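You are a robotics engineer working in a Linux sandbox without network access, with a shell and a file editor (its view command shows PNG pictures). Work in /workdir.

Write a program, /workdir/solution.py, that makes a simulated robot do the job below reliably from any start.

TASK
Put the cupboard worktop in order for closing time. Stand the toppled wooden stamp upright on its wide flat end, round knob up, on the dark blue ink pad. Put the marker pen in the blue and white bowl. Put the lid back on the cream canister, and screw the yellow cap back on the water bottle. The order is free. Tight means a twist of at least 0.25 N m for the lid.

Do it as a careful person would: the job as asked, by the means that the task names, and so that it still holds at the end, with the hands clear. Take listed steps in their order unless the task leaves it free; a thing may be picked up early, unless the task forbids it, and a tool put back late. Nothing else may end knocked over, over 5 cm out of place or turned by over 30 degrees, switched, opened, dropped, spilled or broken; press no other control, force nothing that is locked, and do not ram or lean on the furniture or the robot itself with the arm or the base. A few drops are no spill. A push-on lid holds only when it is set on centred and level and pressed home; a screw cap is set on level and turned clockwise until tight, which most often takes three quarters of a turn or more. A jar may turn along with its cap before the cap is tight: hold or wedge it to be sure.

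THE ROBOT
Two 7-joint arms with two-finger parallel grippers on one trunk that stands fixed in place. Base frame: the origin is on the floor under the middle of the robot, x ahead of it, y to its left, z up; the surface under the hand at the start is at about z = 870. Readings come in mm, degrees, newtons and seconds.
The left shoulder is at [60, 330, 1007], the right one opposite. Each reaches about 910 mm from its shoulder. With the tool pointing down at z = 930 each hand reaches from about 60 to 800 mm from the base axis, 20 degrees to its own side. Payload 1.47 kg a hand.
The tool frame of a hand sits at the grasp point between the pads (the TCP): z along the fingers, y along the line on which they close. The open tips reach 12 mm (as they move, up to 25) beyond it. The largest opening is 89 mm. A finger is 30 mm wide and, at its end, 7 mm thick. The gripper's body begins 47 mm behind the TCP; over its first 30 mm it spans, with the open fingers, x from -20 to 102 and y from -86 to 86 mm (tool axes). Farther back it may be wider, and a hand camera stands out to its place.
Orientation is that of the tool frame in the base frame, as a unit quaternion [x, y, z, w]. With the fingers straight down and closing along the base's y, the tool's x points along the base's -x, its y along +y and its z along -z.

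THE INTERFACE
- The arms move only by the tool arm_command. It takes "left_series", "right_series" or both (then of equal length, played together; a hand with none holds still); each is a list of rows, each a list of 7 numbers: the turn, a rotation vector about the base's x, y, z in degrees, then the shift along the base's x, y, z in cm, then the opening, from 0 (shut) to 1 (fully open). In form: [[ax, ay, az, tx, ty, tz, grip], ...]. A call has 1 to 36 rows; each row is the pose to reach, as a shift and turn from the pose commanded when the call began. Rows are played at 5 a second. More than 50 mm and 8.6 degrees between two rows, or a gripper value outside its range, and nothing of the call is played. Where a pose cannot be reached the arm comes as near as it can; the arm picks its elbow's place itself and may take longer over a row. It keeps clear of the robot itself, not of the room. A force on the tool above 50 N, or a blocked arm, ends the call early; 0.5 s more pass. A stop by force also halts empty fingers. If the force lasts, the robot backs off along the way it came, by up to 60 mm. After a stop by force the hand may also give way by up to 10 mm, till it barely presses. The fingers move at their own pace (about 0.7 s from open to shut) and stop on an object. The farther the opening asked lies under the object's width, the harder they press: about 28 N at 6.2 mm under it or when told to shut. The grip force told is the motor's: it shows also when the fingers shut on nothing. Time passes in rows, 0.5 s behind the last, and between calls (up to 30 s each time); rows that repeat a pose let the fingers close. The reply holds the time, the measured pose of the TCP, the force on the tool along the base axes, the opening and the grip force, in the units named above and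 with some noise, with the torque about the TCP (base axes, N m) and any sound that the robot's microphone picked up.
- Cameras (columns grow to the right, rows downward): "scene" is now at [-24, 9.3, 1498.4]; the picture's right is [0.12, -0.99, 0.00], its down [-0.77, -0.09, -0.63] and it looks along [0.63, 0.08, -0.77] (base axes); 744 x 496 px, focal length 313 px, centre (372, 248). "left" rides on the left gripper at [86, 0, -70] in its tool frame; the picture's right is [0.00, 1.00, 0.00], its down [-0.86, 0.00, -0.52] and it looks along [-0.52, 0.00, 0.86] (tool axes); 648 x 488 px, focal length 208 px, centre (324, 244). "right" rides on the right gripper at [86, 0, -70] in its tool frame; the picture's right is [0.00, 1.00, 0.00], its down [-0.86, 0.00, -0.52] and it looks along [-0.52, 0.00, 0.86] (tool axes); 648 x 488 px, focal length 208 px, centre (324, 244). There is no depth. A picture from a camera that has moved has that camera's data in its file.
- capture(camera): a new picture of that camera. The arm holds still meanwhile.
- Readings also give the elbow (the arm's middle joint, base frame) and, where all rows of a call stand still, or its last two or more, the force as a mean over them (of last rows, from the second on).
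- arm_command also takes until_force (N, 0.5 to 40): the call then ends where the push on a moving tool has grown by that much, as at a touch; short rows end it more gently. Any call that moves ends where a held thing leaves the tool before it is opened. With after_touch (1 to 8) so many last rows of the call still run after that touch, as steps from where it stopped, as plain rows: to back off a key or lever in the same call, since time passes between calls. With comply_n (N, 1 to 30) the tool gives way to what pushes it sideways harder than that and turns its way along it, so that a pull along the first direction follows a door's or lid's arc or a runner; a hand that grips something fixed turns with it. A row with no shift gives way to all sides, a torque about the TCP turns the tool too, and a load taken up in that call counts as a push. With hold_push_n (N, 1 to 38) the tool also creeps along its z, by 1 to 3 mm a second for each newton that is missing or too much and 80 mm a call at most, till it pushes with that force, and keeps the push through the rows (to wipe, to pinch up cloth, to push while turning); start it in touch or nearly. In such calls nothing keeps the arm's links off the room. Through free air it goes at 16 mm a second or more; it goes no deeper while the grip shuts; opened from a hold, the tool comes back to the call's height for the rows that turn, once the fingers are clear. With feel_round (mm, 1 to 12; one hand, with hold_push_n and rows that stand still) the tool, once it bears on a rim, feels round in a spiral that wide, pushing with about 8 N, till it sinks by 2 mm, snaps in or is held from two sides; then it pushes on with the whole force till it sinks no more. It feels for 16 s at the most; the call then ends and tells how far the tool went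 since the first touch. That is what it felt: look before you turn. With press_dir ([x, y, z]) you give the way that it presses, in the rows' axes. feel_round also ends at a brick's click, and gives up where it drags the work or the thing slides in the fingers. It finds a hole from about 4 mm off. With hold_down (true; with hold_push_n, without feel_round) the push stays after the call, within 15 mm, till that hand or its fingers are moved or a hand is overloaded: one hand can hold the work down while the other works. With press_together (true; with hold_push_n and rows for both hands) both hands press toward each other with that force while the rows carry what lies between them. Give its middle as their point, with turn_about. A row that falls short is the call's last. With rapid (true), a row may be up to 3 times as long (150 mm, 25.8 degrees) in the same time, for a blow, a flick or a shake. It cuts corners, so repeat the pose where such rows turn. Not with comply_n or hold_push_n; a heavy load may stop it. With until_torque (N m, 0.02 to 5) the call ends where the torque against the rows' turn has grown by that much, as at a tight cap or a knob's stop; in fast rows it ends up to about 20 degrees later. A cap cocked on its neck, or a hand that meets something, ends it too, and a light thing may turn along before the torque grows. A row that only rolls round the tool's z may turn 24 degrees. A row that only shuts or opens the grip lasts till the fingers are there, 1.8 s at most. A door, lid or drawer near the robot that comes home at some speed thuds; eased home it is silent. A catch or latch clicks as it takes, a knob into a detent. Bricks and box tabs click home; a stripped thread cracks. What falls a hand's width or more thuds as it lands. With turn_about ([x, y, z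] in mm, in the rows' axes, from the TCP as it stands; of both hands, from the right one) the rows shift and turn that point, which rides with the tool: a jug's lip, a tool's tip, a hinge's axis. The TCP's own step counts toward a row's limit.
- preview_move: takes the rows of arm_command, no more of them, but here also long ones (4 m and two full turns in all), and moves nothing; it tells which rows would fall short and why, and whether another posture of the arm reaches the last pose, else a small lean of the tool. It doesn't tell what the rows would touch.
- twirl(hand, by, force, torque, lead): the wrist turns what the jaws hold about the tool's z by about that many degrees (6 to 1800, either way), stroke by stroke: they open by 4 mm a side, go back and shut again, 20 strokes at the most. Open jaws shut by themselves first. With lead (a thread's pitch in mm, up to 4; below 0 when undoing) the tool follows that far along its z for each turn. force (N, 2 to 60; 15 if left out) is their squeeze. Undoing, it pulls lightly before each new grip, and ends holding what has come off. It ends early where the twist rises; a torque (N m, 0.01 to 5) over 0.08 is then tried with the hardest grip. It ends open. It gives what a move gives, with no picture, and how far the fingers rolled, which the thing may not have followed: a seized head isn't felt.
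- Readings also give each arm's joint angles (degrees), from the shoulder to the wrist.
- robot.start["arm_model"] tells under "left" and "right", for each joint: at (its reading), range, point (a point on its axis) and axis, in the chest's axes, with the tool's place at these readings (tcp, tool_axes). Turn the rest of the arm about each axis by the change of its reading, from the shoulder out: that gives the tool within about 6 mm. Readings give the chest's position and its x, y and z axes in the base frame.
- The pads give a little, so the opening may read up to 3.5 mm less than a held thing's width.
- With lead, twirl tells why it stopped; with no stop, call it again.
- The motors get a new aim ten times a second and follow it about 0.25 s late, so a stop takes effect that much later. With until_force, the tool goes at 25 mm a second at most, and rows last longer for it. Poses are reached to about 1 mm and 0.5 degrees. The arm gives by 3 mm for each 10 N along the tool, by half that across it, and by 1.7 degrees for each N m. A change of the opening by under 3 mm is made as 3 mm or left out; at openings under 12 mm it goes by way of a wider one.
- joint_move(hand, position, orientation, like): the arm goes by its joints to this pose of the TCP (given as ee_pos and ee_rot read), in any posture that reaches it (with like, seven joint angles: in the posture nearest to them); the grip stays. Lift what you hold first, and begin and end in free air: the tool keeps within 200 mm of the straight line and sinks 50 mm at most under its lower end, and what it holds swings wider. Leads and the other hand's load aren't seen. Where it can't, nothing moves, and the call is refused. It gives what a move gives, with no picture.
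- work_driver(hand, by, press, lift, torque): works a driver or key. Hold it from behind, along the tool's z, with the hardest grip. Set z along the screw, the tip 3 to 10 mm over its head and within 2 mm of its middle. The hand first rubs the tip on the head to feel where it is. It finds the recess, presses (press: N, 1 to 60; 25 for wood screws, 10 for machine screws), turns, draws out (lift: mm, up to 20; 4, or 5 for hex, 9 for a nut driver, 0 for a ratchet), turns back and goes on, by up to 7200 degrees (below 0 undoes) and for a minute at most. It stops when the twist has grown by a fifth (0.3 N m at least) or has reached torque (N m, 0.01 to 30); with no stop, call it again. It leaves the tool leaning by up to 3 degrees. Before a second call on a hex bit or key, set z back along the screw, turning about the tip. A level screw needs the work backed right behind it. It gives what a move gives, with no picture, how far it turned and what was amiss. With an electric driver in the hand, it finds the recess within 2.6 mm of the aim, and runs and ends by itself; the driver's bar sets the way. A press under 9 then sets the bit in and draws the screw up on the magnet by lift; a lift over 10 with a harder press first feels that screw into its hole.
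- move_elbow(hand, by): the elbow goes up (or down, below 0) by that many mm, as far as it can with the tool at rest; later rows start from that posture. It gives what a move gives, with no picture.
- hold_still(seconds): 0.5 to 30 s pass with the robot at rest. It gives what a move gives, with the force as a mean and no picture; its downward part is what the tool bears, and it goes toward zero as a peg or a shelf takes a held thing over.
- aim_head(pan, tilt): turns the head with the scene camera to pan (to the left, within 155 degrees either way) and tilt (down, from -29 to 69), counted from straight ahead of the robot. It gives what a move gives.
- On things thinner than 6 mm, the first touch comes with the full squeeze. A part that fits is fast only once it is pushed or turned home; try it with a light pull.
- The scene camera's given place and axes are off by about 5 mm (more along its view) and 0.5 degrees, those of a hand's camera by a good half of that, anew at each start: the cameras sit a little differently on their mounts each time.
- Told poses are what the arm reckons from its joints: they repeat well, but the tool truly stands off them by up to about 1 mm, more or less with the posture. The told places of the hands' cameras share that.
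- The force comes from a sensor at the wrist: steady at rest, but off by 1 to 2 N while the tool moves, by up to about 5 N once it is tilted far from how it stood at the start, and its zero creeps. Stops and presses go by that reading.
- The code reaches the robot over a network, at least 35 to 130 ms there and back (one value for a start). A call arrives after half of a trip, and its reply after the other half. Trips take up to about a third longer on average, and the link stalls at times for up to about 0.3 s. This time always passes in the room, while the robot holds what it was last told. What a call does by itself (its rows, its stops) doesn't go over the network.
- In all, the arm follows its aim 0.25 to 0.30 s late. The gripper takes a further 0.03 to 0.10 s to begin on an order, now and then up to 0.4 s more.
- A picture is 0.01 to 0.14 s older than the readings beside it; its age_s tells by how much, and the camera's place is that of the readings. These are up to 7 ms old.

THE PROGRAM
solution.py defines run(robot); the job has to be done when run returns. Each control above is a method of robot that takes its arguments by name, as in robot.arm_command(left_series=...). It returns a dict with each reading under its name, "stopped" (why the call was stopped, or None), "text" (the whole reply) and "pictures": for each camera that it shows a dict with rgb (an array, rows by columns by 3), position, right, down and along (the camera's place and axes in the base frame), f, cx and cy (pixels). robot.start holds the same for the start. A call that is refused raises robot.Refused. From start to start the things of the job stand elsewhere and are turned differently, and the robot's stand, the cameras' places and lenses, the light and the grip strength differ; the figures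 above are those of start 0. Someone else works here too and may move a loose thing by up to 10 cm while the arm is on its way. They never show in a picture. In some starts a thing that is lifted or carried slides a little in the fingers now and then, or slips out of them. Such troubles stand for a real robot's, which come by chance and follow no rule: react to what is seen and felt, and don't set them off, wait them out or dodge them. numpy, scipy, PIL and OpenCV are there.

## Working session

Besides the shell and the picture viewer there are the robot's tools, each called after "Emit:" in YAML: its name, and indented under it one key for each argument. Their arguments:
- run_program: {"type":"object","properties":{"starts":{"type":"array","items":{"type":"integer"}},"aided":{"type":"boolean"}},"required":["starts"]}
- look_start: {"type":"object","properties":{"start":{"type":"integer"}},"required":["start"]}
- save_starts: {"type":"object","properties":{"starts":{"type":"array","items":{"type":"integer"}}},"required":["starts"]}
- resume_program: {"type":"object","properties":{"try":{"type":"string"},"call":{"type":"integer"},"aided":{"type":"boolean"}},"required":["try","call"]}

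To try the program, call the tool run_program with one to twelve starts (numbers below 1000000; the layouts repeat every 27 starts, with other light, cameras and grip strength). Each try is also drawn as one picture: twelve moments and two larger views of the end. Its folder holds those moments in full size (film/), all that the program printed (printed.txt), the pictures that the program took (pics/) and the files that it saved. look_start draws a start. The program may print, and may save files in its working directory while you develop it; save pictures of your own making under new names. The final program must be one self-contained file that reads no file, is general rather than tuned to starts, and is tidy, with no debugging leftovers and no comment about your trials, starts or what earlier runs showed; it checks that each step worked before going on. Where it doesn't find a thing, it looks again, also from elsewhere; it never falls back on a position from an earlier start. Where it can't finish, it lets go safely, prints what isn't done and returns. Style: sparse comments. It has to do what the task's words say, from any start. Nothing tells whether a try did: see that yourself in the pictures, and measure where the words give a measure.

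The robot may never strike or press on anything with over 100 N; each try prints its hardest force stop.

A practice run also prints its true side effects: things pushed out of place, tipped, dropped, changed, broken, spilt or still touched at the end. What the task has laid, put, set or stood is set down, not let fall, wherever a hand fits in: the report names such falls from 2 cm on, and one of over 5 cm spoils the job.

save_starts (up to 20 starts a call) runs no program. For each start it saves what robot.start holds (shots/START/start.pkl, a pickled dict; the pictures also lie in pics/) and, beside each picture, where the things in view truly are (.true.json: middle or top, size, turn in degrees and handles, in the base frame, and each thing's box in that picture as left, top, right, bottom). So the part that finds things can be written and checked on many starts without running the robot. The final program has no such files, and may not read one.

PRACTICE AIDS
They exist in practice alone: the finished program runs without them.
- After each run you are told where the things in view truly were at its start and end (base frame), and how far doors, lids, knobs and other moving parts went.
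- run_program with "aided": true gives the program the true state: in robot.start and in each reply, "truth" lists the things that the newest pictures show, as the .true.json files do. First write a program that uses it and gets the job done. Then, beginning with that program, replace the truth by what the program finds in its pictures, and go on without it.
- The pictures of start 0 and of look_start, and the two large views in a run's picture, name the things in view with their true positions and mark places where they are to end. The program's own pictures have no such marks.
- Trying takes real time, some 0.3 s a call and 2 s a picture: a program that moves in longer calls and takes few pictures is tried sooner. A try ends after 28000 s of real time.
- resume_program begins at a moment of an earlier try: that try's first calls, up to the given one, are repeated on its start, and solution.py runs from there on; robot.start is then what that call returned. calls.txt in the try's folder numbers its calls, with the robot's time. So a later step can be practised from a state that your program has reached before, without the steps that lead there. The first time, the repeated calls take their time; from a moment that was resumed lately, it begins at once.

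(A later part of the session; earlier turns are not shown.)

```bash
cd /workdir && ls -la . src dev && cat src/10_head.py src/20_things.py
```

```text
.:
total 40
drwxr-xr-x  8 agent agent 4096 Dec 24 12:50 .
drwxr-xr-x 22 root  root  4096 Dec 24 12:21 ..
drwxr-xr-x  2 agent agent 4096 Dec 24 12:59 dev
drwxr-xr-x  2 agent agent 4096 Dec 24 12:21 pics
drwxr-xr-x  5 agent agent 4096 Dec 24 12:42 runs
drwxr-xr-x 42 agent agent 4096 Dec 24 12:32 shots
-rw-r--r--  1 agent agent 6198 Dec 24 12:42 solution.py
drwxr-xr-x  2 agent agent 4096 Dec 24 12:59 src
drwxr-xr-x  3 agent agent 4096 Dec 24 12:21 start0

dev:
total 64
drwxr-xr-x 2 agent agent 4096 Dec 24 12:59 .
drwxr-xr-x 8 agent agent 4096 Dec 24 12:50 ..
-rw-r--r-- 1 agent agent 2411 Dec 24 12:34 base.py
-rw-r--r-- 1 agent agent 2309 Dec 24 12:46 cs.py
-rw-r--r-- 1 agent agent 1252 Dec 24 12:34 e1.py
-rw-r--r-- 1 agent agent 2479 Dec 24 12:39 e2.py
-rw-r--r-- 1 agent agent 3319 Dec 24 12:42 e3.py
-rw-r--r-- 1 agent agent  468 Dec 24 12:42 ehead.py
-rw-r--r-- 1 agent agent  539 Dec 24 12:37 geo.py
-rw-r--r-- 1 agent agent 1321 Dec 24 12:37 kin.py
-rw-r--r-- 1 agent agent  906 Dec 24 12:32 mont.py
-rw-r--r-- 1 agent agent 2668 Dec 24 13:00 pt.py
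-rw-r--r-- 1 agent agent  571 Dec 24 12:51 rect.py
-rw-r--r-- 1 agent agent 1097 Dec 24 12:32 summ.py
-rw-r--r-- 1 agent agent  295 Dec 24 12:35 vl.py
-rw-r--r-- 1 agent agent 2901 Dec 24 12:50 vt.py

src:
total 56
drwxr-xr-x 2 agent agent  4096 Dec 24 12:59 .
drwxr-xr-x 8 agent agent  4096 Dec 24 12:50 ..
-rw-r--r-- 1 agent agent  2417 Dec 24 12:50 10_head.py
-rw-r--r-- 1 agent agent  5215 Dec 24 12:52 20_things.py
-rw-r--r-- 1 agent agent 11657 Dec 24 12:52 30_vision.py
-rw-r--r-- 1 agent agent  7262 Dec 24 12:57 40_arm.py
-rw-r--r-- 1 agent agent  7578 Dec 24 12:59 45_plan.py
-rw-r--r-- 1 agent agent  6626 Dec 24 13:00 48_tasks.py
"""Tidy the worktop: cap on the bottle, lid on the canister, pen in the bowl, stamp on the pad.

Lengths are in mm and angles in degrees, in the base frame unless named otherwise.
"""
from collections import namedtuple
from itertools import product

import cv2
import numpy as np
from scipy.optimize import least_squares
from scipy.spatial.transform import Rotation

HANDS = ("left", "right")
OTHER = {"left": "right", "right": "left"}
SIDE = {"left": 1.0, "right": -1.0}
TOP = 870.0
SPAN = 88.9
EX, EY, EZ = np.eye(3)
DOWN = np.diag([-1.0, 1.0, -1.0])


class Trouble(Exception):
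    """A step did not work as it should."""


# ---------------------------------------------------------------- geometry

def spin(vector):
    return Rotation.from_rotvec(vector, degrees=True).as_matrix()


def turn_between(a, b):
    return Rotation.from_matrix(b @ np.swapaxes(a, -1, -2)).as_rotvec(degrees=True)


def heading(angle):
    return np.array([np.cos(np.radians(angle)), np.sin(np.radians(angle)), 0.0])


def bearing(vector):
    return np.degrees(np.arctan2(vector[1], vector[0]))


def wrap(angle):
    return (angle + 180.0) % 360.0 - 180.0


def ramp(x, low, high):
    return np.clip((x - low) / (high - low), 0.0, 1.0)


def apart(a, b):
    return float(np.hypot(a[0] - b[0], a[1] - b[1]))


def at_height(p, z):
    return np.array([p[0], p[1], z], float)


class Pose(namedtuple("Pose", "p R")):
    def __call__(self, points):
        return np.asarray(points, float) @ self.R.T + self.p

    def __matmul__(self, other):
        return Pose(self(other.p), self.R @ other.R)

    def inverse(self):
        return Pose(-self.p @ self.R, self.R.T)

    def shifted(self, by):
        return Pose(self.p + by, self.R)

    def at_height(self, z):
        return Pose(at_height(self.p, z), self.R)

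    @property
    def lean(self):
        return np.degrees(np.arccos(np.clip(self.R[2, 2], -1.0, 1.0)))


def tip_depth(opening):
    """How far the fingertips reach beyond the TCP at this opening."""
    return np.sqrt(55.0 ** 2 - (opening / 2 - 9.0) ** 2) - 30.0


def lathe(profile, n=48):
    angles = np.arange(n) * 360.0 / n
    return np.array([heading(a) * r + EZ * z for r, z in profile for a in angles])


def lattice(xs, ys, zs):
    return np.array(list(product(xs, ys, zs)), float)


def outward(points):
    flat = points * [1, 1, 0]
    return flat / np.linalg.norm(flat, axis=1, keepdims=True)


# ---------------------------------------------------------------- the things

# A cue is a set of points that show a colour (or lack it, with sign -1); an outline is a convex
# part whose edge is looked for. A rest is a way in which the thing can lie on a flat top.
Cue = namedtuple("Cue", "colour points sign normals", defaults=(1, None))
Outline = namedtuple("Outline", "colour points sign", defaults=(1,))
Kind = namedtuple("Kind", "cues outlines symmetry rests solids")

STANDING = Pose(np.zeros(3), np.eye(3))
CAP_R, CAP_H = 16.0, 13.3
BOTTLE_R, BOTTLE_H, RING_H = 32.0, 213.0, 198.5
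CANISTER_R, CANISTER_H = 53.0, 135.0
LID_R, LID_H, LID_CROWN, LID_SEAT = 56.0, 44.0, 25.0, 122.0
PAD_H = 13.0
PEN_R, PEN_HALF = 9.0, 67.5
BOWL_R, BOWL_H = 75.0, 68.0
BOWL_INSIDE = np.array([(0, 11), (28, 12), (42, 20), (55, 32), (65, 47), (72, 68)], float)
KNOB = np.array([0.0, 0.0, 61.0])


def disc(radius, z):
    return np.vstack([lathe([(radius, z)], 14), lathe([(radius / 2, z)], 6)])


def wall(colour, profile, sink=0.0):
    points = lathe(profile, 20)
    return Cue(colour, points, 1, outward(points) - EZ * sink)


def along_x(points):
    return points[:, [2, 0, 1]]


KINDS = {
    "cap": Kind(
        [Cue("yellow", disc(11, 12)), Cue("yellow", lathe([(25, 7)], 16), -1)],
        [Outline("yellow", lathe([(CAP_R, 0), (CAP_R, 12.3), (15, CAP_H)]))],
        0, [STANDING], [("post", CAP_R, 0, CAP_H)]),
    "bottle": Kind(
        [wall("trace", [(15, RING_H)], -0.3), Cue("warm", lathe([(29, RING_H)], 16), -1),
         Cue("water", lathe([(12, 112), (12, 126), (10, 140)], 5)),
         Cue("warm", lathe([(14, 70), (14, 105)], 5), -1)],
        [Outline("ring", lathe([(16, RING_H - 2.3), (16, RING_H + 2.3)]))],
        0, [STANDING], [("post", BOTTLE_R, 0, 150), ("post", 25, 150, 175), ("post", 17, 175, 218)]),
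    "canister": Kind(
        [Cue("inside", disc(44, CANISTER_H)), Cue("inside", lathe([(61, CANISTER_H)], 20), -1)],
        [Outline("inside", lathe([(51.5, CANISTER_H)]))],
        0, [STANDING], [("post", CANISTER_R, 0, CANISTER_H)]),
    "lid": Kind(
        [Cue("cream", lathe([(46, 20), (34, 22)], 12)), Cue("wood", disc(5, 39))],
        [Outline("cream", lathe([(LID_R, 0), (LID_R, 14), (54.5, 18), (50, 21)])),
         Outline("wood", lathe([(8, 35), (10.3, 39), (8, 43)], 24))],
        0, [STANDING], [("post", LID_R, 0, LID_CROWN), ("post", 11, LID_CROWN, LID_H)]),
    "pad": Kind(
        [Cue("navy", lattice((-43, -22, 0, 22, 43), (-28, -10, 10, 28), [PAD_H])),
         Cue("navy", np.vstack([lattice((-40, -20, 0, 20, 40), (-44, 44), [8]),
                                lattice((-59, 59), (-26, -9, 9, 26), [8])]), -1)],
        [Outline("navy", lattice((-49.5, 49.5), (-34.5, 34.5), (0, 12)))],
        180, [STANDING], [("box", (-50, -35, 0), (50, 35, PAD_H))]),
    "bowl": Kind(
        [wall("blue", [(68, 48), (73, 60)], 0.3), Cue("blue", disc(62, BOWL_H), -1),
         Cue("pale", disc(55, BOWL_H))],
        [Outline("blue", lathe([(44, 17), (58, 30), (68, 46), (BOWL_R, BOWL_H - 1)])),
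         Outline("blue", lathe([(BOWL_R - 0.5, BOWL_H - 1)]), -1)],
        0, [STANDING], [("shell", BOWL_INSIDE)]),
    "pen": Kind(
        [Cue("dark", lattice((23, 33, 43, 53, 62), (-4, 4), [0])),
         Cue("light", lattice((-54, -42, -30, -18, -6, 8), (-3, 3), [2])),
         Cue("dark", np.vstack([lattice((25, 42, 60), (-19, 19), [0]), [[80, 0, 0]]]), -1),
         Cue("light", lattice((-50, -25, 0), (-16, 16), [0]), -1)],
        [Outline("dark", along_x(lathe([(9.3, 18), (9.3, 66)], 12))),
         Outline("light", along_x(lathe([(8.7, -62), (8.7, 17)], 12)))],
        360, [Pose(EZ * PEN_R, np.eye(3))], [("box", (-PEN_HALF, -9, -9), (PEN_HALF, 9, 9))]),
    "stamp": Kind(
        [Cue("wood", np.vstack([lattice((-9, 0, 9), [0], (55, 66)), lattice([0], [0], (28, 40))])),
         Cue("wood", lattice((-27, 27), (-10, 0, 10), (8, 16))),
         Cue("wood", np.vstack([lattice((-24, 24), [0], (48, 62, 76)), lattice((-12, 12), [0], [90]),
                                lattice((-40, 40), [0], (5, 15))]), -1)],
        [Outline("wood", lattice((-30.5, 30.5), (-15.5, 15.5), (1, 17.5))),
         Outline("wood", lathe([(7.7, 38), (12, 49), (15, 57), (15.5, 63), (14, 69), (9.5, 74), (1, 78)], 16))],
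        360, [Pose(EZ * 16, spin(EX * 90)), STANDING, Pose(EZ * 31, spin(EY * 104))],
        [("box", (-31, -16, 0), (31, 16, 18)), ("box", (-15, -15, 18), (15, 15, 78))]),
    "spray": Kind(
        [Cue("green", lattice((-5, 5), [0], (216, 226))),
         Cue("leafy", lattice((-36, -18, 0, 18, 36), [0], (20, 42, 64))),
         Cue("leafy", lattice((-72, 72), [0], (30, 60)), -1),
         Cue("pale", lattice((-15, 0, 15), [0], (125, 145, 165)))],
        [], 180, [STANDING],
        [("box", (-52, -32, 0), (52, 32, 150)), ("box", (-66, -24, 150), (66, 24, 272))]),
    "roll": Kind(
        [Cue("wrapper", lattice((-80, -55, -28, 0, 28, 55, 80), (-14, 0, 14), [28])),
         Cue("green", lattice((-60, -30, 0, 30, 60), (-20, 0, 20), [28])),
         Cue("wrapper", np.vstack([lattice((-60, 0, 60), (-44, 44), [28]), lattice((-110, 110), [0], [28])]), -1)],
        [], 180, [STANDING], [("box", (-97, -28, 0), (97, 28, 56))]),
}
```

```bash
cd /workdir && cat src/30_vision.py src/40_arm.py
```

```text
# ---------------------------------------------------------------- vision

def colour_layers(rgb):
    """Soft masks of the colours that matter, balanced on the grey top and walls."""
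    image = cv2.GaussianBlur(np.asarray(rgb, np.float32), (0, 0), 0.7)
    grey = image[::4, ::4].reshape(-1, 3) + 1.0
    grey = grey[(grey.mean(1) > 45) & (grey.mean(1) < 220)]
    tint = np.log(grey / grey.mean(1, keepdims=True))
    cast = np.median(tint, 0)
    for width in (0.06, 0.03, 0.02):
        near = np.abs(tint - cast).max(1) < width
        cast = np.median(tint[near], 0) if near.any() else cast
    image = image / (np.exp(cast) * np.median(grey.mean(1))).astype(np.float32)
    log = np.log(image + 0.06)
    red, blue, shine = log[..., 0] - log[..., 1], log[..., 2] - log[..., 1], image.mean(2)
    small = cv2.resize(np.clip(shine * 100, 0, 255).astype(np.uint8), None, fx=0.25, fy=0.25)
    around = cv2.resize(cv2.medianBlur(small, 21), shine.shape[::-1]).astype(np.float32) / 100
    contrast = shine / (around + 0.01)
    plain = ramp(np.hypot(red, blue), 0.22, 0.12)
    green = ramp(red, -0.15, -0.35) * ramp(blue, -0.1, -0.3)
    warm = ramp(red, -0.08, 0.0)
    dark = ramp(contrast, 0.7, 0.42) * plain
    ring = ramp(blue, -0.11, -0.42) * warm * ramp(-blue - 2.0 * red, -0.03, 0.05)
    return {
        "yellow": ramp(blue, -0.3, -0.85) * warm * ramp(-blue - 2.2 * red, -0.05, 0.15),
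        "ring": ring,
        "trace": cv2.blur(cv2.dilate(ring, np.ones((3, 3))), (3, 3)),
        "warm": ramp(blue, -0.16, -0.3),
        "water": 0.15 + 0.85 * ramp(blue - red, 0.02, 0.09) * ramp(blue, 0.3, 0.2) * ramp(blue, -0.06, -0.02),
        "leafy": cv2.dilate(green, np.ones((5, 5))),
        "wood": ramp(red, 0.07, 0.17) * ramp(blue, -0.1, -0.24) * ramp(2.6 * red + blue, 0.0, 0.1),
        "navy": ramp(blue, 0.13, 0.3) * ramp(red, -0.4, -0.25),
        "blue": ramp(blue, 0.15, 0.35) * ramp(red, -0.12, -0.32),
        "cream": ramp(blue, -0.04, -0.095) * ramp(blue, -0.27, -0.19) * ramp(shine, 0.3, 0.45),
        "inside": np.maximum(ramp(blue, -0.15, -0.26) * ramp(red, 0.04, 0.1) * ramp(shine, 0.95, 0.7),
                             ramp(shine, 0.25, 0.15)),
        "pale": ramp(shine, 0.5, 0.9) * plain,
        "light": ramp(contrast, 0.95, 1.25) * plain,
        "wrapper": np.maximum(green, dark),
        "green": green,
        "dark": dark,
    }


def sample(image, uv, border=0.0):
    flat = np.nan_to_num(uv.reshape(-1, 2), nan=-9.0).clip(-9, 9999).astype(np.float32) - 0.5
    count = len(flat)
    grid = np.resize(flat, (-(-count // 1000), 1000, 2))
    values = cv2.remap(image, grid, None, cv2.INTER_LINEAR, borderValue=border)
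    return values.ravel()[:count].reshape(uv.shape[:-1])


class View:
    """A picture with its camera; `mount` corrects the camera's told place (shift, turn)."""

    def __init__(self, camera, picture, mount, own_parts=()):
        self.camera, self.mount, self.focal = camera, mount, picture["f"]
        self.centre = np.array([picture["cx"], picture["cy"]])
        axes = np.array([picture["right"], picture["down"], picture["along"]], float).T
        self.told = Pose(np.array(picture["position"], float), Rotation.from_matrix(axes).as_matrix())
        self.layers = colour_layers(picture["rgb"])
        hidden = np.zeros(picture["rgb"].shape[:2], np.uint8)
        for part in own_parts:
            uv = self.pixels(part)
            uv = uv[np.isfinite(uv[:, 0])].clip(-3000, 3000)
            if len(uv) > 2:
                cv2.fillConvexPoly(hidden, cv2.convexHull(uv.astype(np.int32)), 1)
        self.free = 1.0 - cv2.dilate(hidden, np.ones((9, 9), np.uint8)).astype(np.float32)

    def eye(self, mount=None):
        mount = self.mount if mount is None else mount
        return self.told @ Pose(mount[:3], spin(mount[3:]))

    def pixels(self, points, mount=None):
        eye = self.eye(mount)
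        local = (points - eye.p) @ eye.R
        depth = np.where(local[..., 2:] > 5, local[..., 2:], np.nan)
        return self.centre + self.focal * local[..., :2] / depth


def support(cues, places, turns, views):
    """How well each view bears out each pose, from 0 to 1; NaN where it does not show the place."""
    table = np.ones((len(views), len(places)))
    for cue in cues:
        points = places[:, None] + cue.points @ np.swapaxes(turns, 1, 2)
        for row, view in zip(table, views):
            uv = view.pixels(points)
            wanted = np.ones(points.shape[:2])
            if cue.normals is not None:
                ray = view.eye().p - points
                facing = np.sum(ray * (cue.normals @ np.swapaxes(turns, 1, 2)), 2)
                wanted = (facing > 0.1 * np.linalg.norm(ray, axis=2)) * 1.0
            weight = wanted * sample(view.free, uv)
            share = np.sum(weight * sample(view.layers[cue.colour], uv), 1) / (weight.sum(1) + 1e-6)
            share = share if cue.sign > 0 else (1.0 - share) ** 2
            row *= np.where(weight.sum(1) > 0.5 * wanted.sum(1) + 0.5, share, np.nan)
    return table


def agreement(table):
    seen = np.isfinite(table)
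    return np.nansum(np.sqrt(table), 0) / (0.5 + 0.5 * np.maximum(seen.sum(0), 1)), seen.sum(0)


def score(name, pose, views):
    value, seen = agreement(support(KINDS[name].cues, pose.p[None], pose.R[None], views))
    return float(value[0] * (0.5 + 0.5 / max(seen[0], 1))), int(seen[0])


def search(name, views, area, floor, rests=None):
    """The best pose of a thing that rests at height `floor` within area (x0, x1, y0, y1)."""
    kind = KINDS[name]
    step = 4.0 if kind.symmetry == 0 else 7.0
    grid = lattice(np.arange(area[0], area[1], step), np.arange(area[2], area[3], step), [floor])
    yaws = np.arange(0, max(kind.symmetry, 1), 15.0)
    found = []
    for rest in rests or kind.rests:
        first = kind.cues[0]
        anchor = rest(first.points.mean(0))
        spots = grid + EZ * anchor[2]
        if kind.symmetry == 0:
            hint = support([first._replace(points=first.points[::2], normals=None)],
                           grid + rest.p, rest.R[None], views)
        else:
            blot = Cue(first.colour, lathe([(5, 0)], 5))
            hint = support([blot], spots, np.eye(3)[None], views)
        hint = agreement(hint)[0]
        order = np.argsort(-hint)[:6000 if kind.symmetry == 0 else 1500]
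        spots = spots[order[hint[order] > 0.15]]
        if not len(spots):
            continue

        def rate(spots, yaws):
            turns = spin(yaws[:, None] * EZ)
            places = spots + turns @ (rest.p - anchor)
            return agreement(support(kind.cues, places, turns @ rest.R, views))[0], places, turns @ rest.R

        tried, angles = np.repeat(spots, len(yaws), 0), np.tile(yaws, len(spots))
        values = rate(tried, angles)[0]
        for _ in range(4):
            best = np.argmax(values)
            spot, yaw = tried[best], angles[best]
            for size in (3.0, 1.5):
                steps = lattice(*[np.arange(-2, 3) * size] * 2, np.arange(-2, 3) * size * 1.5 * bool(kind.symmetry))
                fine, places, turns = rate(spot + steps * [1, 1, 0], yaw + steps[:, 2])
                k = np.argmax(fine)
                spot, yaw = spot + steps[k] * [1, 1, 0], yaw + steps[k, 2]
            found.append((fine[k], Pose(places[k], turns[k])))
            values[np.linalg.norm(tried - tried[best], axis=1) < 20] = -1
    return max(found, key=lambda item: item[0])[1] if found else None


def edges(outline, pose, view, reach):
    """Model points on the outline, their image normals, and where the picture has that edge."""
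    uv = view.pixels(pose(outline.points))
    if not np.isfinite(uv).all():
        return None
    ring = cv2.convexHull(uv.astype(np.float32), returnPoints=False).ravel()
    ring = np.append(ring, ring[0])
    run = np.r_[0, np.cumsum(np.linalg.norm(np.diff(uv[ring], axis=0), axis=1))]
    count = int(np.clip(run[-1] / 3, 8, 60))
    marks = (np.arange(count) + 0.5) * run[-1] / count
    side = np.searchsorted(run, marks) - 1
    part = ((marks - run[side]) / np.diff(run)[side])[:, None]
    points = outline.points[ring[side]] * (1 - part) + outline.points[ring[side + 1]] * part
    tangent = uv[ring[side + 1]] - uv[ring[side]]
    normal = tangent[:, ::-1] * [1, -1] / np.linalg.norm(tangent, axis=1, keepdims=True)
    spot = view.pixels(pose(points))
    normal *= np.sign(np.sum(normal * (spot - uv.mean(0)), 1, keepdims=True))
    reach = np.clip(reach * view.focal / np.linalg.norm(pose.p - view.told.p), 2.0, 25.0)
    offsets = np.arange(-reach - 1.5, reach + 1.6, 0.25)
    line = spot[:, None] + offsets[:, None] * normal[:, None]
    profile = sample(view.layers[outline.colour], line) * outline.sign
    clear = sample(view.free, line)
    drop = (profile[:, :-12] - profile[:, 12:]) * (np.minimum(clear[:, :-12], clear[:, 12:]) > 0.99)
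    middle = offsets[6:-6]
    best = np.argmax(drop * (1 - 0.4 * (middle / reach) ** 2), 1)
    rows = np.arange(count)
    slope = np.maximum(-np.diff(profile, axis=1), 0)[rows[:, None], best[:, None] + np.arange(12)]
    offset = offsets[best] + 0.25 * (slope @ (np.arange(12) + 0.5)) / (slope.sum(1) + 1e-9)
    good = drop[rows, best] > 0.4
    level = np.sum(normal * spot, 1) + offset
    return points[good], normal[good], level[good], np.sum(sample(view.free, spot) > 0.99)


def fit(poses, views, slack=(50, 50, 0, 0, 0, 30), cameras=(), reaches=(8, 4, 2)):
    """Fits the things' outlines to the edges seen, and with them the mounts of the named cameras.

    slack says how far each part of a pose (shift, turn) may be off. Returns the poses and, for
    each, the share of its outline that was found in place.
    """
    names = list(poses)
    slack = np.array(slack, float)
    free = [np.flatnonzero(slack * [1, 1, 1, 1, 1, bool(KINDS[n].symmetry)]) for n in names]
    cuts = np.cumsum([len(f) for f in free] + [6] * len(cameras))
    mounts = [next(v.mount for v in views if v.camera == c) for c in cameras]
    spread = np.concatenate([slack[f] for f in free] + [[3, 3, 3, 0.4, 0.4, 0.4]] * len(cameras))
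    x = np.concatenate([np.zeros(len(f)) for f in free] + mounts)

    def unpack(x):
        pieces, moved = np.split(x, cuts[:-1]), {}
        for name, index, piece in zip(names, free, pieces):
            change = np.zeros(6)
            change[index] = piece
            moved[name] = Pose(poses[name].p + change[:3], spin(change[3:]) @ poses[name].R)
        return moved, dict(zip(cameras, pieces[len(names):]))

    def misses(x):
        moved, mount = unpack(x)
        return [np.sum(normal * view.pixels(moved[name](points), mount.get(view.camera)), 1) - level
                for name, view, (points, normal, level, _) in seen]

    def cost(x):
        miss = np.nan_to_num(np.concatenate(misses(x)))
        return np.r_[miss / np.sqrt(1 + np.abs(miss) / soft), x / spread]

    for reach in reaches:
        moved, soft = unpack(x)[0], reach / 8
        seen = [(n, v, edges(o, moved[n], v, reach)) for n in names for v in views for o in KINDS[n].outlines]
        seen = [item for item in seen if item[2] is not None]
        if not seen:
            return poses, dict.fromkeys(names, 0.0)
        x = least_squares(cost, x, x_scale=np.minimum(spread, 3), diff_step=None, max_nfev=12).x
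        for mount, new in zip(mounts, unpack(x)[1].values()):
            mount[:] = new
    hits, total = dict.fromkeys(names, 0), dict.fromkeys(names, 1)
    for (name, _, found), miss in zip(seen, misses(x)):
        hits[name] += np.sum(np.abs(miss) < 1.2)
        total[name] += found[3]
    return unpack(x)[0], {n: hits[n] / total[n] for n in names}


# ---------------------------------------------------------------- the robot's body

def gripper_parts(opening):
    """Convex parts of a gripper in its tool frame, as its own camera sees them."""
    half, tip = opening / 2, tip_depth(opening)
    parts = [lattice((-30, 27), (-52, 52), (-48, -66))]
    for s in (-1, 1):
        pad = lattice((-15, 15), (s * half, s * (half + 8)), [tip])
        heel = lattice((-15, 15), (s * half, s * (half + 16)), [tip - 40])
        joint = lattice((-15, 15), (s * (half + 2), s * (half + 40)), [tip - 58])
        root = lattice((-15, 15), (s * 10, s * (half / 2 + 66)), [-80])
        parts += [np.vstack(pair) for pair in ((pad, heel), (heel, joint), (joint, root))]
    return parts


def finger_corners(opening):
    half = opening / 2 + 7
    return lattice((-15, 15), (-half, half), [tip_depth(opening)])


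def gripper_balls(opening):
    """Balls (x, y, z, radius) in the tool frame that cover a gripper; the fingertips come first."""
    half, tip = opening / 2, tip_depth(opening)
    rows = [(x, s * (half + 3.5), tip - 5, 5) for s in (-1, 1) for x in (-10, 0, 10)]
    for s in (-1, 1):
        rows += [(-7, s * (half + 6), tip - 19, 9), (7, s * (half + 6), tip - 19, 9),
                 (0, s * (half + 9), tip - 38, 16), (0, s * (half + 26), tip - 60, 16),
                 (0, s * (half / 2 + 48), -76, 17), (0, s * 25, -72, 26), (0, s * 17, -106, 38)]
    rows += [(86, 0, -70, 24), (62, 0, -100, 18), (0, 0, -150, 43), (0, 0, -195, 46), (0, 0, -242, 48)]
    return np.array(rows, float)


def solid_distance(solid, points):
    if solid[0] == "box":
        return np.linalg.norm(np.maximum(np.maximum(solid[1] - points, points - solid[2]), 0), axis=-1)
    out, up = np.hypot(points[..., 0], points[..., 1]), points[..., 2]
    if solid[0] == "post":
        return np.hypot(np.maximum(out - solid[1], 0), np.maximum(np.maximum(solid[2] - up, up - solid[3]), 0))
    gaps = []
    for (r0, z0), (r1, z1) in zip(solid[1][:-1], solid[1][1:]):
        t = np.clip(((out - r0) * (r1 - r0) + (up - z0) * (z1 - z0)) / ((r1 - r0) ** 2 + (z1 - z0) ** 2), 0, 1)
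        gaps.append(np.hypot(out - r0 - t * (r1 - r0), up - z0 - t * (z1 - z0)))
    return np.min(gaps, 0)


def cover(name):
    """Balls that cover a thing while it is carried."""
    if name == "lid":
        return np.c_[lathe([(40, 14)], 8), np.full(8, 19.0)]
    if name == "pen":
        return np.c_[lattice(np.linspace(-59, 59, 8), [0], [0]), np.full(8, 10.0)]
    if name == "stamp":
        return np.array([(-17, 0, 12, 19), (17, 0, 12, 19), (0, 0, 61, 16)], float)
    return np.array([(0, 0, 10, CAP_R)])


class Room:
    """What an arm has to keep clear of."""

    def __init__(self, things, wall, balls):
        self.things, self.wall, self.balls = things, wall, balls

    def gap(self, points, radii, skip=()):
        gap = np.minimum(self.wall - points[..., 0], 740 - np.abs(points[..., 1]))
        gap = np.minimum(gap, np.hypot(points[..., 0] + 70, points[..., 1]) - 90)
        for name, pose in self.things.items():
            near = np.linalg.norm(points - pose.p, axis=-1) < 400
            if name not in skip and near.any():
                local = pose.inverse()(points[near])
                gap[near] = np.min([gap[near]] + [solid_distance(s, local) for s in KINDS[name].solids], 0)
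        flat, centres = points.reshape(-1, 3), self.balls[:, :3]
        squares = (flat ** 2).sum(1)[:, None] + (centres ** 2).sum(1) - 2 * flat @ centres.T
        others = (np.sqrt(np.maximum(squares, 0)) - self.balls[:, 3]).min(1).reshape(gap.shape)
        return np.minimum(gap, others - 8) - radii


class Arm:
    """Kinematics of one arm, for many postures at once."""

    def __init__(self, model, chest):
        self.home, self.limits = np.array(model["at"]), np.array(model["range"])
        self.points = chest(model["point"])
        self.axes = np.array(model["axis"]) @ chest.R.T
        self.axes /= np.linalg.norm(self.axes, axis=1, keepdims=True)
        self.tool = Pose(chest(model["tcp"]),
                         Rotation.from_matrix(chest.R @ np.array(model["tool_axes"]).T).as_matrix())
        self.cross = np.array([np.cross(axis, np.eye(3)).T for axis in self.axes])

    def chain(self, q):
        angles = np.radians(q - self.home)[..., None, None]
        turns = np.eye(3) + np.sin(angles) * self.cross + (1 - np.cos(angles)) * (self.cross @ self.cross)
        R, shift, points, axes = np.eye(3), np.zeros((len(q), 3)), [], []
        for i in range(7):
            points.append(R @ self.points[i] + shift)
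            R = R @ turns[:, i]
            axes.append(R @ self.axes[i])
            shift = points[-1] - R @ self.points[i]
        return R @ self.tool.p + shift, R @ self.tool.R, np.stack(points, 1), np.stack(axes, 1)

    def step(self, q, p, R, damping=4.0):
        """The smallest change of the joints toward a pose, as the controller makes it."""
        tcp, now, points, axes = self.chain(q)
        jacobian = np.concatenate([np.cross(axes, tcp[:, None] - points), 200 * axes], 2)
        error = np.c_[p - tcp, 200 * np.radians(turn_between(now, R))]
        square = np.swapaxes(jacobian, 1, 2) @ jacobian + damping * np.eye(6)
        return np.degrees(jacobian @ np.linalg.solve(square, error[..., None]))[..., 0], np.linalg.norm(error, axis=1)

    def postures(self, p, R, rng):
        """A posture for each pose, from scattered elbow-up guesses."""
        ahead = bearing((p - self.points[0]).T) * np.sign(self.axes[0, 2])
        q = rng.uniform([-40, -30, -45, 70, -150, 10, -170], [40, 30, 45, 150, 150, 110, 170], (len(p), 7))
        q[:, 0] += ahead
        for i in range(36):
            change = self.step(q, p, R, 2000.0 if i < 20 else 4.0)[0]
            q += change * np.minimum(1, 25 / (np.abs(change).max(1, keepdims=True) + 1e-9))
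            q[:, 4::2] = wrap(q[:, 4::2])
            q[:, :4] = np.clip(q[:, :4], self.limits[:4, 0], self.limits[:4, 1])
        return q

    def reach(self, p, R):
        """How far from the shoulder the wrist has to be at the least."""
        away = p - 247 * R[..., 2] - self.points[0]
        along = np.sum(away * R[..., 2], -1)
        return np.hypot(along, np.sqrt(np.maximum(np.sum(away ** 2, -1) - along ** 2, 0)) - 76)

    @staticmethod
    def links(points, axes):
        """Centres and radii of balls that cover the arm from its shoulder to its wrist."""
        shoulder, elbow, wrist = points[:, 1], points[:, 3], points[:, 4]
        line = axes[:, 4] * np.sum((wrist - elbow) * axes[:, 4], 1, keepdims=True)
        centres = [shoulder + (elbow - shoulder) * t for t in (0.0, 0.35, 0.7, 1.0)]
        centres += [wrist - line * t for t in (0.82, 0.62, 0.42, 0.22)]
        centres += [wrist + axes[:, 5] * d for d in (-30, 30)]
        return np.stack(centres, 1), np.array([80, 75, 72, 72, 56, 52, 52, 54, 48, 48], float)

    def balls(self, q, opening):
        tcp, R, points, axes = self.chain(np.array([q], float))
        centres, radii = self.links(points, axes)
        hand = gripper_balls(opening)
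        base = [(*(self.points[0] - EZ * d), 66) for d in (80, 160)]
        return np.vstack([np.c_[centres[0], radii], np.c_[Pose(tcp[0], R[0])(hand[:, :3]), hand[:, 3]], base])
```

```bash
cd /workdir && cat src/45_plan.py src/48_tasks.py
```

```text
# ---------------------------------------------------------------- planning

# A route is a list of tool poses, of which the first is approached from above. A plan leads there:
# `lead` lists the poses on the way and `posture`, if not None, is a move by the joints after its first.
Plan = namedtuple("Plan", "cost hand key lead posture final")
Task = namedtuple("Task", "options route opening touch load", defaults=((), None))
HIGH = TOP + 345.0


def stack(routes):
    return np.array([[w.p for w in r] for r in routes]), np.array([[w.R for w in r] for r in routes])


def subdivide(places, turns, size=30.0):
    """The poses along straight legs, for many routes of equal length."""
    yield places[:, 0], turns[:, 0]
    for i in range(places.shape[1] - 1):
        shift, turn = places[:, i + 1] - places[:, i], turn_between(turns[:, i], turns[:, i + 1])
        count = int(np.ceil(max(np.linalg.norm(shift, axis=1).max() / size,
                                np.linalg.norm(turn, axis=1).max() * 2.5 / size)))
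        for t in np.arange(1, count + 1) / max(count, 1):
            yield places[:, i] + shift * t, spin(turn * t) @ turns[:, i]


def hand_gap(room, task, p, R):
    """The room that is left round the gripper and its load; fingertips may come nearer."""
    balls = gripper_balls(task.opening)
    points = p[:, None] + balls[:, :3] @ np.swapaxes(R, 1, 2)
    gap = np.minimum(room.gap(points, balls[:, 3], task.touch), points[..., 2] - balls[:, 3] - TOP + 3)
    gap[:, :6] += 3
    gap = gap.min(1)
    if task.load is not None:
        points = p[:, None] + task.load[:, :3] @ np.swapaxes(R, 1, 2)
        gap = np.minimum(gap, room.gap(points, task.load[:, 3], (*task.touch, "bowl")).min(1) + 3)
    return gap


def body_gap(arm, room, task, q):
    tcp, R, points, axes = arm.chain(q)
    centres, radii = arm.links(points, axes)
    links = np.minimum(room.gap(centres[:, 3:], radii[3:]), centres[:, 3:, 2] - radii[3:] - TOP - 10).min(1)
    hand = tcp[:, None] + np.array([(0, 0, -20), (0, 0, -110), (86, 0, -70), (0, 0, -210)]) @ np.swapaxes(R, 1, 2)
    own = np.concatenate([centres[:, :3], centres[:, :1] - EZ * 110], 1)
    folded = np.linalg.norm(np.concatenate([hand, centres[:, -2:]], 1)[:, :, None] - own[:, None], axis=3)
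    return np.minimum(np.minimum(links - 6, folded.min((1, 2)) - 120), hand_gap(room, task, tcp, R))


def tightness(gap):
    return np.where(gap < 2, np.inf, 60 * np.exp(-np.maximum(gap, 0) / 7))


def rehearse(arm, room, task, q, routes, grace=0):
    """Follows routes from postures q: the cost of each (infinite if it fails) and its last posture.

    For the first `grace` steps, leaving a tight place is allowed.
    """
    cost, worst, ease = np.zeros(len(q)), np.full(len(q), 99.0), np.full(len(q), 99.0)
    alive, q = np.arange(len(q)), q.copy()
    for count, (p, R) in enumerate(subdivide(*stack(routes))):
        moved = 0
        for _ in range(3):
            change, error = arm.step(q[alive], p[alive], R[alive])
            q[alive] += change
            moved = moved + change
        gap = body_gap(arm, room, task, q[alive])
        margin = np.minimum(q[alive] - arm.limits[:, 0], arm.limits[:, 1] - q[alive]).min(1)
        if count == 0:
            first_gap, first_margin = gap.min(), margin.min()
        if count < grace:
            gap, margin = gap + max(0, 12 - first_gap), margin + max(0, 8 - first_margin)
        worst[alive], ease[alive] = np.minimum(worst[alive], gap), np.minimum(ease[alive], margin)
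        cost[alive] += (0.006 * np.abs(moved).sum(1) + 0.02 * np.maximum(np.abs(moved).max(1) - 14, 0) ** 2
                        + 1.5 * np.exp(-np.maximum(gap, 0) / 12))
        failed = (gap < 2) | (margin < 3) | (error > 1.0)
        cost[alive[failed]] = np.inf
        alive = alive[~failed]
        if not len(alive):
            break
    twisted = 0.05 * np.abs(q[:, 2]) + 0.15 * np.maximum(np.abs(q[:, 1]) - 50, 0)
    return cost + tightness(worst) + 25 * np.exp(-np.maximum(ease, 0) / 9) + twisted, q


def swing_cost(arm, room, task, start, goals):
    """The cost of going to each posture by the joints."""
    path = start + np.linspace(0, 1, 16)[:, None, None] * (goals - start)
    gap = body_gap(arm, room, task, path.reshape(-1, 7)).reshape(16, -1).min(0)
    tcp = arm.chain(path.reshape(-1, 7))[0].reshape(16, -1, 3)
    stray = np.linalg.norm(tcp - np.linspace(tcp[0], tcp[-1], 16), axis=2).max(0)
    sink = np.minimum(tcp[0, :, 2], tcp[-1, :, 2]) - tcp[..., 2].min(0)
    cost = tightness(gap - 8) + 0.012 * np.abs(goals - start).sum(1)
    return np.where((stray < 170) & (sink < 40), cost, np.inf)


def shortlist(arm, room, task):
    """The options whose routes are in reach and leave room for the hand, the best first."""
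    routes = [task.route(key) for _, key in task.options]
    if not routes:
        return []
    cost = np.array([c for c, _ in task.options], float)
    gap, reach = np.full(len(cost), 99.0), np.zeros(len(cost))
    for p, R in subdivide(*stack(routes), size=20.0):
        gap, reach = np.minimum(gap, hand_gap(room, task, p, R)), np.maximum(reach, arm.reach(p, R))
    rank = cost + tightness(gap) + np.where(reach > 642, np.inf, 0.25 * np.maximum(reach - 590, 0))
    return [(rank[i], cost[i], task.options[i][1], routes[i]) for i in np.argsort(rank) if np.isfinite(rank[i])]


def plan(hand, arm, room, task, q=None):
    """The best way from posture q to one of a task's routes, or None; without q, the best route."""
    rng = np.random.default_rng(0)
    listed, best = shortlist(arm, room, task), None
    if q is not None:
        here = Pose(*(part[0] for part in arm.chain(q[None])[:2]))
        raised = here.at_height(max(here.p[2], HIGH))
        rise, risen = rehearse(arm, room, task, q[None], [[here, raised]], 3)
    for first in range(0, min(len(listed), 240), 24):
        batch = listed[first:first + 24]
        if best and batch[0][0] > best.cost - 15:
            break
        tries = [item for item in batch for _ in range(10)]
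        ways = [[route[0].at_height(max(route[0].p[2], HIGH)), *route] for *_, route in tries]
        places, turns = stack(ways)
        postures = arm.postures(places[:, 0], turns[:, 0], rng)
        costs, finals = rehearse(arm, room, task, postures, ways)
        costs += [item[1] for item in tries]
        fine = np.isfinite(costs)
        if q is not None and fine.any():
            costs[fine] += swing_cost(arm, room, task, risen[0], postures[fine])
            costs += rise[0] / 3 + (4 if task.load is None else 25)
        k = np.argmin(costs)
        lead = None if q is None else [raised, *ways[k][:2]]
        plans = [Plan(costs[k], hand, tries[k][2], lead, postures[k], finals[k])]
        if q is not None:
            tries, ways = list(product(batch, (0, 60, 130, 210, 300))), []
            for (*_, route), lift in tries:
                level = max(here.p[2], route[0].p[2])
                level = max(level, min(level + lift, HIGH + 40))
                ways.append([here, here.at_height(level), route[0].at_height(level), *route])
            costs, finals = rehearse(arm, room, task, np.tile(q, (len(ways), 1)), ways, 3)
            costs += [item[1] + lift * (0.005 if task.load is None else 0.02) for item, lift in tries]
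            k = np.argmin(costs)
            plans.append(Plan(costs[k], hand, tries[k][0][2], ways[k][1:4], None, finals[k]))
        best = cheapest(plans + [best])
    return best


def cheapest(plans):
    return min((p for p in plans if p and np.isfinite(p.cost)), key=lambda p: p.cost, default=None)


# ---------------------------------------------------------------- routes for the steps

ROUND = range(0, 360, 15)


def pointing_down(yaw):
    return spin(EZ * yaw) @ DOWN


def backed(pose, by):
    return pose.shifted(-by * pose.R[:, 2])


def pinch(point, R, openings, floor):
    """The tool pose that gets the pads as far round `point` as the floor allows, and how far that is."""
    corners = np.vstack([finger_corners(w) for w in openings]) @ R.T
    tip = tip_depth(openings[-1])
    room = point[2] - floor + (corners[:, 2] - tip * R[2, 2]).min()
    side = np.sign(R[2, 0])
    steps = lattice(np.arange(0, 12.1, 0.5), [0], np.arange(-9, 13.1, 0.5))
    spots = steps * [-side, 0, -1] + [0, 0, tip]
    fits = (spots @ R[2] - tip * R[2, 2]) <= room
    bite = np.where(fits, np.minimum(15 - steps[:, 0], steps[:, 2]) - 0.05 * steps[:, 0], -99)
    return Pose(point - R @ spots[np.argmax(bite)], R), bite.max()


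def parking(hand):
    def route(yaw):
        return [Pose(np.array([420, 420 * SIDE[hand], TOP + 400]),
                     spin(EZ * (yaw - 90 * SIDE[hand])) @ spin(EY * -22) @ DOWN)]
    return Task([(abs(yaw) / 5, yaw) for yaw in (0, -15, 15)], route, SPAN)


def circling(hand, middle):
    """Three looks from above, with the hand turned between them."""
    home = np.array([430, 170 * SIDE[hand], TOP])

    def route(key):
        share, yaw, way = key
        spot = at_height(middle + share * (home - middle), HIGH - 15)
        turns = [pointing_down(yaw + way * 100 * i) for i in range(3)]
        return [Pose(spot - 25 * R[:, 0] + EZ * lift, R) for R, lift in zip(turns, (30, 0, 0))]
    return Task([(40 * k[0], k) for k in product((0, 0.4, 0.8), ROUND[::2], (1, -1))], route, SPAN)


def taking_from_above(at, name, height, width, opening):
    """Fingers straight down round a cap or a knob, their tips `height` over the thing's foot."""
    def route(yaw):
        grasp = Pose(at[name].p + EZ * (height + tip_depth(width)), pointing_down(yaw))
        return [grasp.shifted(EZ * 65), grasp]
    return Task([(0, yaw) for yaw in ROUND], route, opening, (name,))


def taking_cap(at):
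    return taking_from_above(at, "cap", 2.5, 2 * CAP_R, 54)


def taking_lid(at):
    return taking_from_above(at, "lid", LID_CROWN + 3, 20, 46)


def holding_bottle(at, way):
    def route(key):
        turn, height = key
        hold = Pose(at["bottle"].p + EZ * height, np.c_[EZ, heading(way + turn - 90), heading(way + turn)])
        return [backed(hold, 85), hold]
    return Task([(abs(k[0]) / 7 + abs(k[1] - 112) / 3, k) for k in product((0, -7, 7), (112, 104, 118))],
                route, SPAN, ("bottle",))


def carried(name, grasp):
    balls = cover(name)
    return np.c_[grasp(balls[:, :3]), balls[:, 3]]


def topping(at, name, grasp, vessel, rim, aside):
    """Brings a cap or a lid level over its vessel; `grasp` is its pose in the tool frame."""
    def route(yaw):
        R = pointing_down(yaw)
        seat = Pose(at[vessel].p + EZ * rim - R @ grasp.p, R)
        return [seat.shifted(EZ * 42 - aside * R[:, 0]), seat.shifted(EZ * 12), seat.shifted(-EZ * 10)]
    return Task([(0, yaw) for yaw in ROUND], route, 2 * CAP_R, (vessel,), carried(name, grasp))


def capping(at, grasp):
    return topping(at, "cap", grasp, "bottle", BOTTLE_H, 25)


def lidding(at, grasp):
    return topping(at, "lid", grasp, "canister", CANISTER_H, 60)


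def pen_grasp(pen, key):
    along, pitch, roll, flip, opening = key
    R = pen.R @ spin(EX * roll) @ spin(EY * pitch) @ pointing_down(flip)
    return pinch(pen(EX * along), R, (opening, 2 * PEN_R), pen.p[2] - PEN_R + 2)


def taking_pen(at, opening=40):
    def route(key):
        grasp = pen_grasp(at["pen"], key)[0]
        return [backed(grasp, 70), grasp]
    options = []
    for key in product((0, -22, 22, -44, 44), (0, -15, 15, -30, 30), (0, -7, 7), (0, 180), [opening]):
        bite = pen_grasp(at["pen"], key)[1]
        if bite > 1.5:
            options.append((abs(key[0]) / 5 + abs(key[1]) / 4 + abs(key[2]) + 3 * (7 - bite), key))
    return Task(options, route, opening, ("pen",))


def pen_rest(slope):
    """Where the middle of a sloping pen lies lowest in the bowl: its distance off the axis and its height."""
    line = np.linspace(PEN_R - PEN_HALF, PEN_HALF - PEN_R, 40)[:, None] * spin(EY * -slope)[:, 0]
    spots = lattice(np.arange(0, 34.0), [0], np.arange(45, 85.0))
    clear = solid_distance(("shell", BOWL_INSIDE), spots[:, None] + line).min(1) > PEN_R
    return min(spots[clear], key=lambda spot: spot[2] + 0.1 * spot[0])


def dropping_off_pen(at, grasp):
    rests = {slope: pen_rest(slope) for slope in (8, 20, 30)}
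    upright = turn_between(np.eye(3), spin(EX * np.degrees(np.arctan2(-grasp.R[2, 1], -grasp.R[2, 2]))))
    tool = Pose(np.zeros(3), spin(-upright)) @ grasp.inverse()

    def route(key):
        way, slope, end, roll = key
        frame = Pose(at["bowl"].p, spin(EZ * way))
        pen = frame @ Pose(rests[slope] + EZ * 3, spin(EY * -slope) @ spin(EX * roll) @ spin(EZ * end))
        release = pen @ tool
        return [release.shifted(EZ * 62), release, backed(release, 45).shifted(EZ * 15)]
    keys = product(ROUND, rests, (0, 180), (0, -20, 20, -40, 40))
    return Task([(abs(k[1] - 20) / 3 + abs(k[3]) / 6, k) for k in keys], route, 34, (), carried("pen", grasp))


def stamp_grasp(stamp, key):
    """A hold on the knob, the fingers closing across the handle and leaning toward the foot."""
    tilt, roll, flip = key
    axis = stamp.R[:, 2]
    if stamp.lean < 30:
        R = pointing_down(roll) @ spin(EY * tilt)
        return Pose(stamp(KNOB) - R[:, 2] * (tip_depth(31) - 14), R), 14
    R = spin(EZ * bearing(axis)) @ spin(EX * roll) @ spin(EY * tilt) @ pointing_down(flip)
    return pinch(stamp(KNOB - EZ * 2), R, (52, 31), stamp(KNOB)[2] - 16 + 3)


def taking_stamp(at):
    def route(key):
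        grasp = stamp_grasp(at["stamp"], key)[0]
        return [backed(grasp, 65), grasp]
    if at["stamp"].lean < 30:
        options = [(k[0] / 3, k) for k in product((0, 25), ROUND, [0])]
    else:
        options = [(abs(k[0] - 35) / 3 + abs(k[1]) / 1.5, k)
                   for k in product((10, 18, 26, 34, 42, 50), (0, -10, 10), (0, 180))]
    return Task(options, route, 52, ("stamp",))


def standing_stamp(at, grasp):
    def route(yaw):
        release = at["pad"] @ Pose(EZ * PAD_H, spin(EZ * yaw)) @ grasp.inverse()
        return [release.shifted(EZ * 40), release, backed(release, 55)]
    options = [(8 * abs(np.sin(np.radians(yaw))), yaw) for yaw in range(0, 360, 10)]
    return Task(options, route, 54, ("pad",), carried("stamp", grasp))
```

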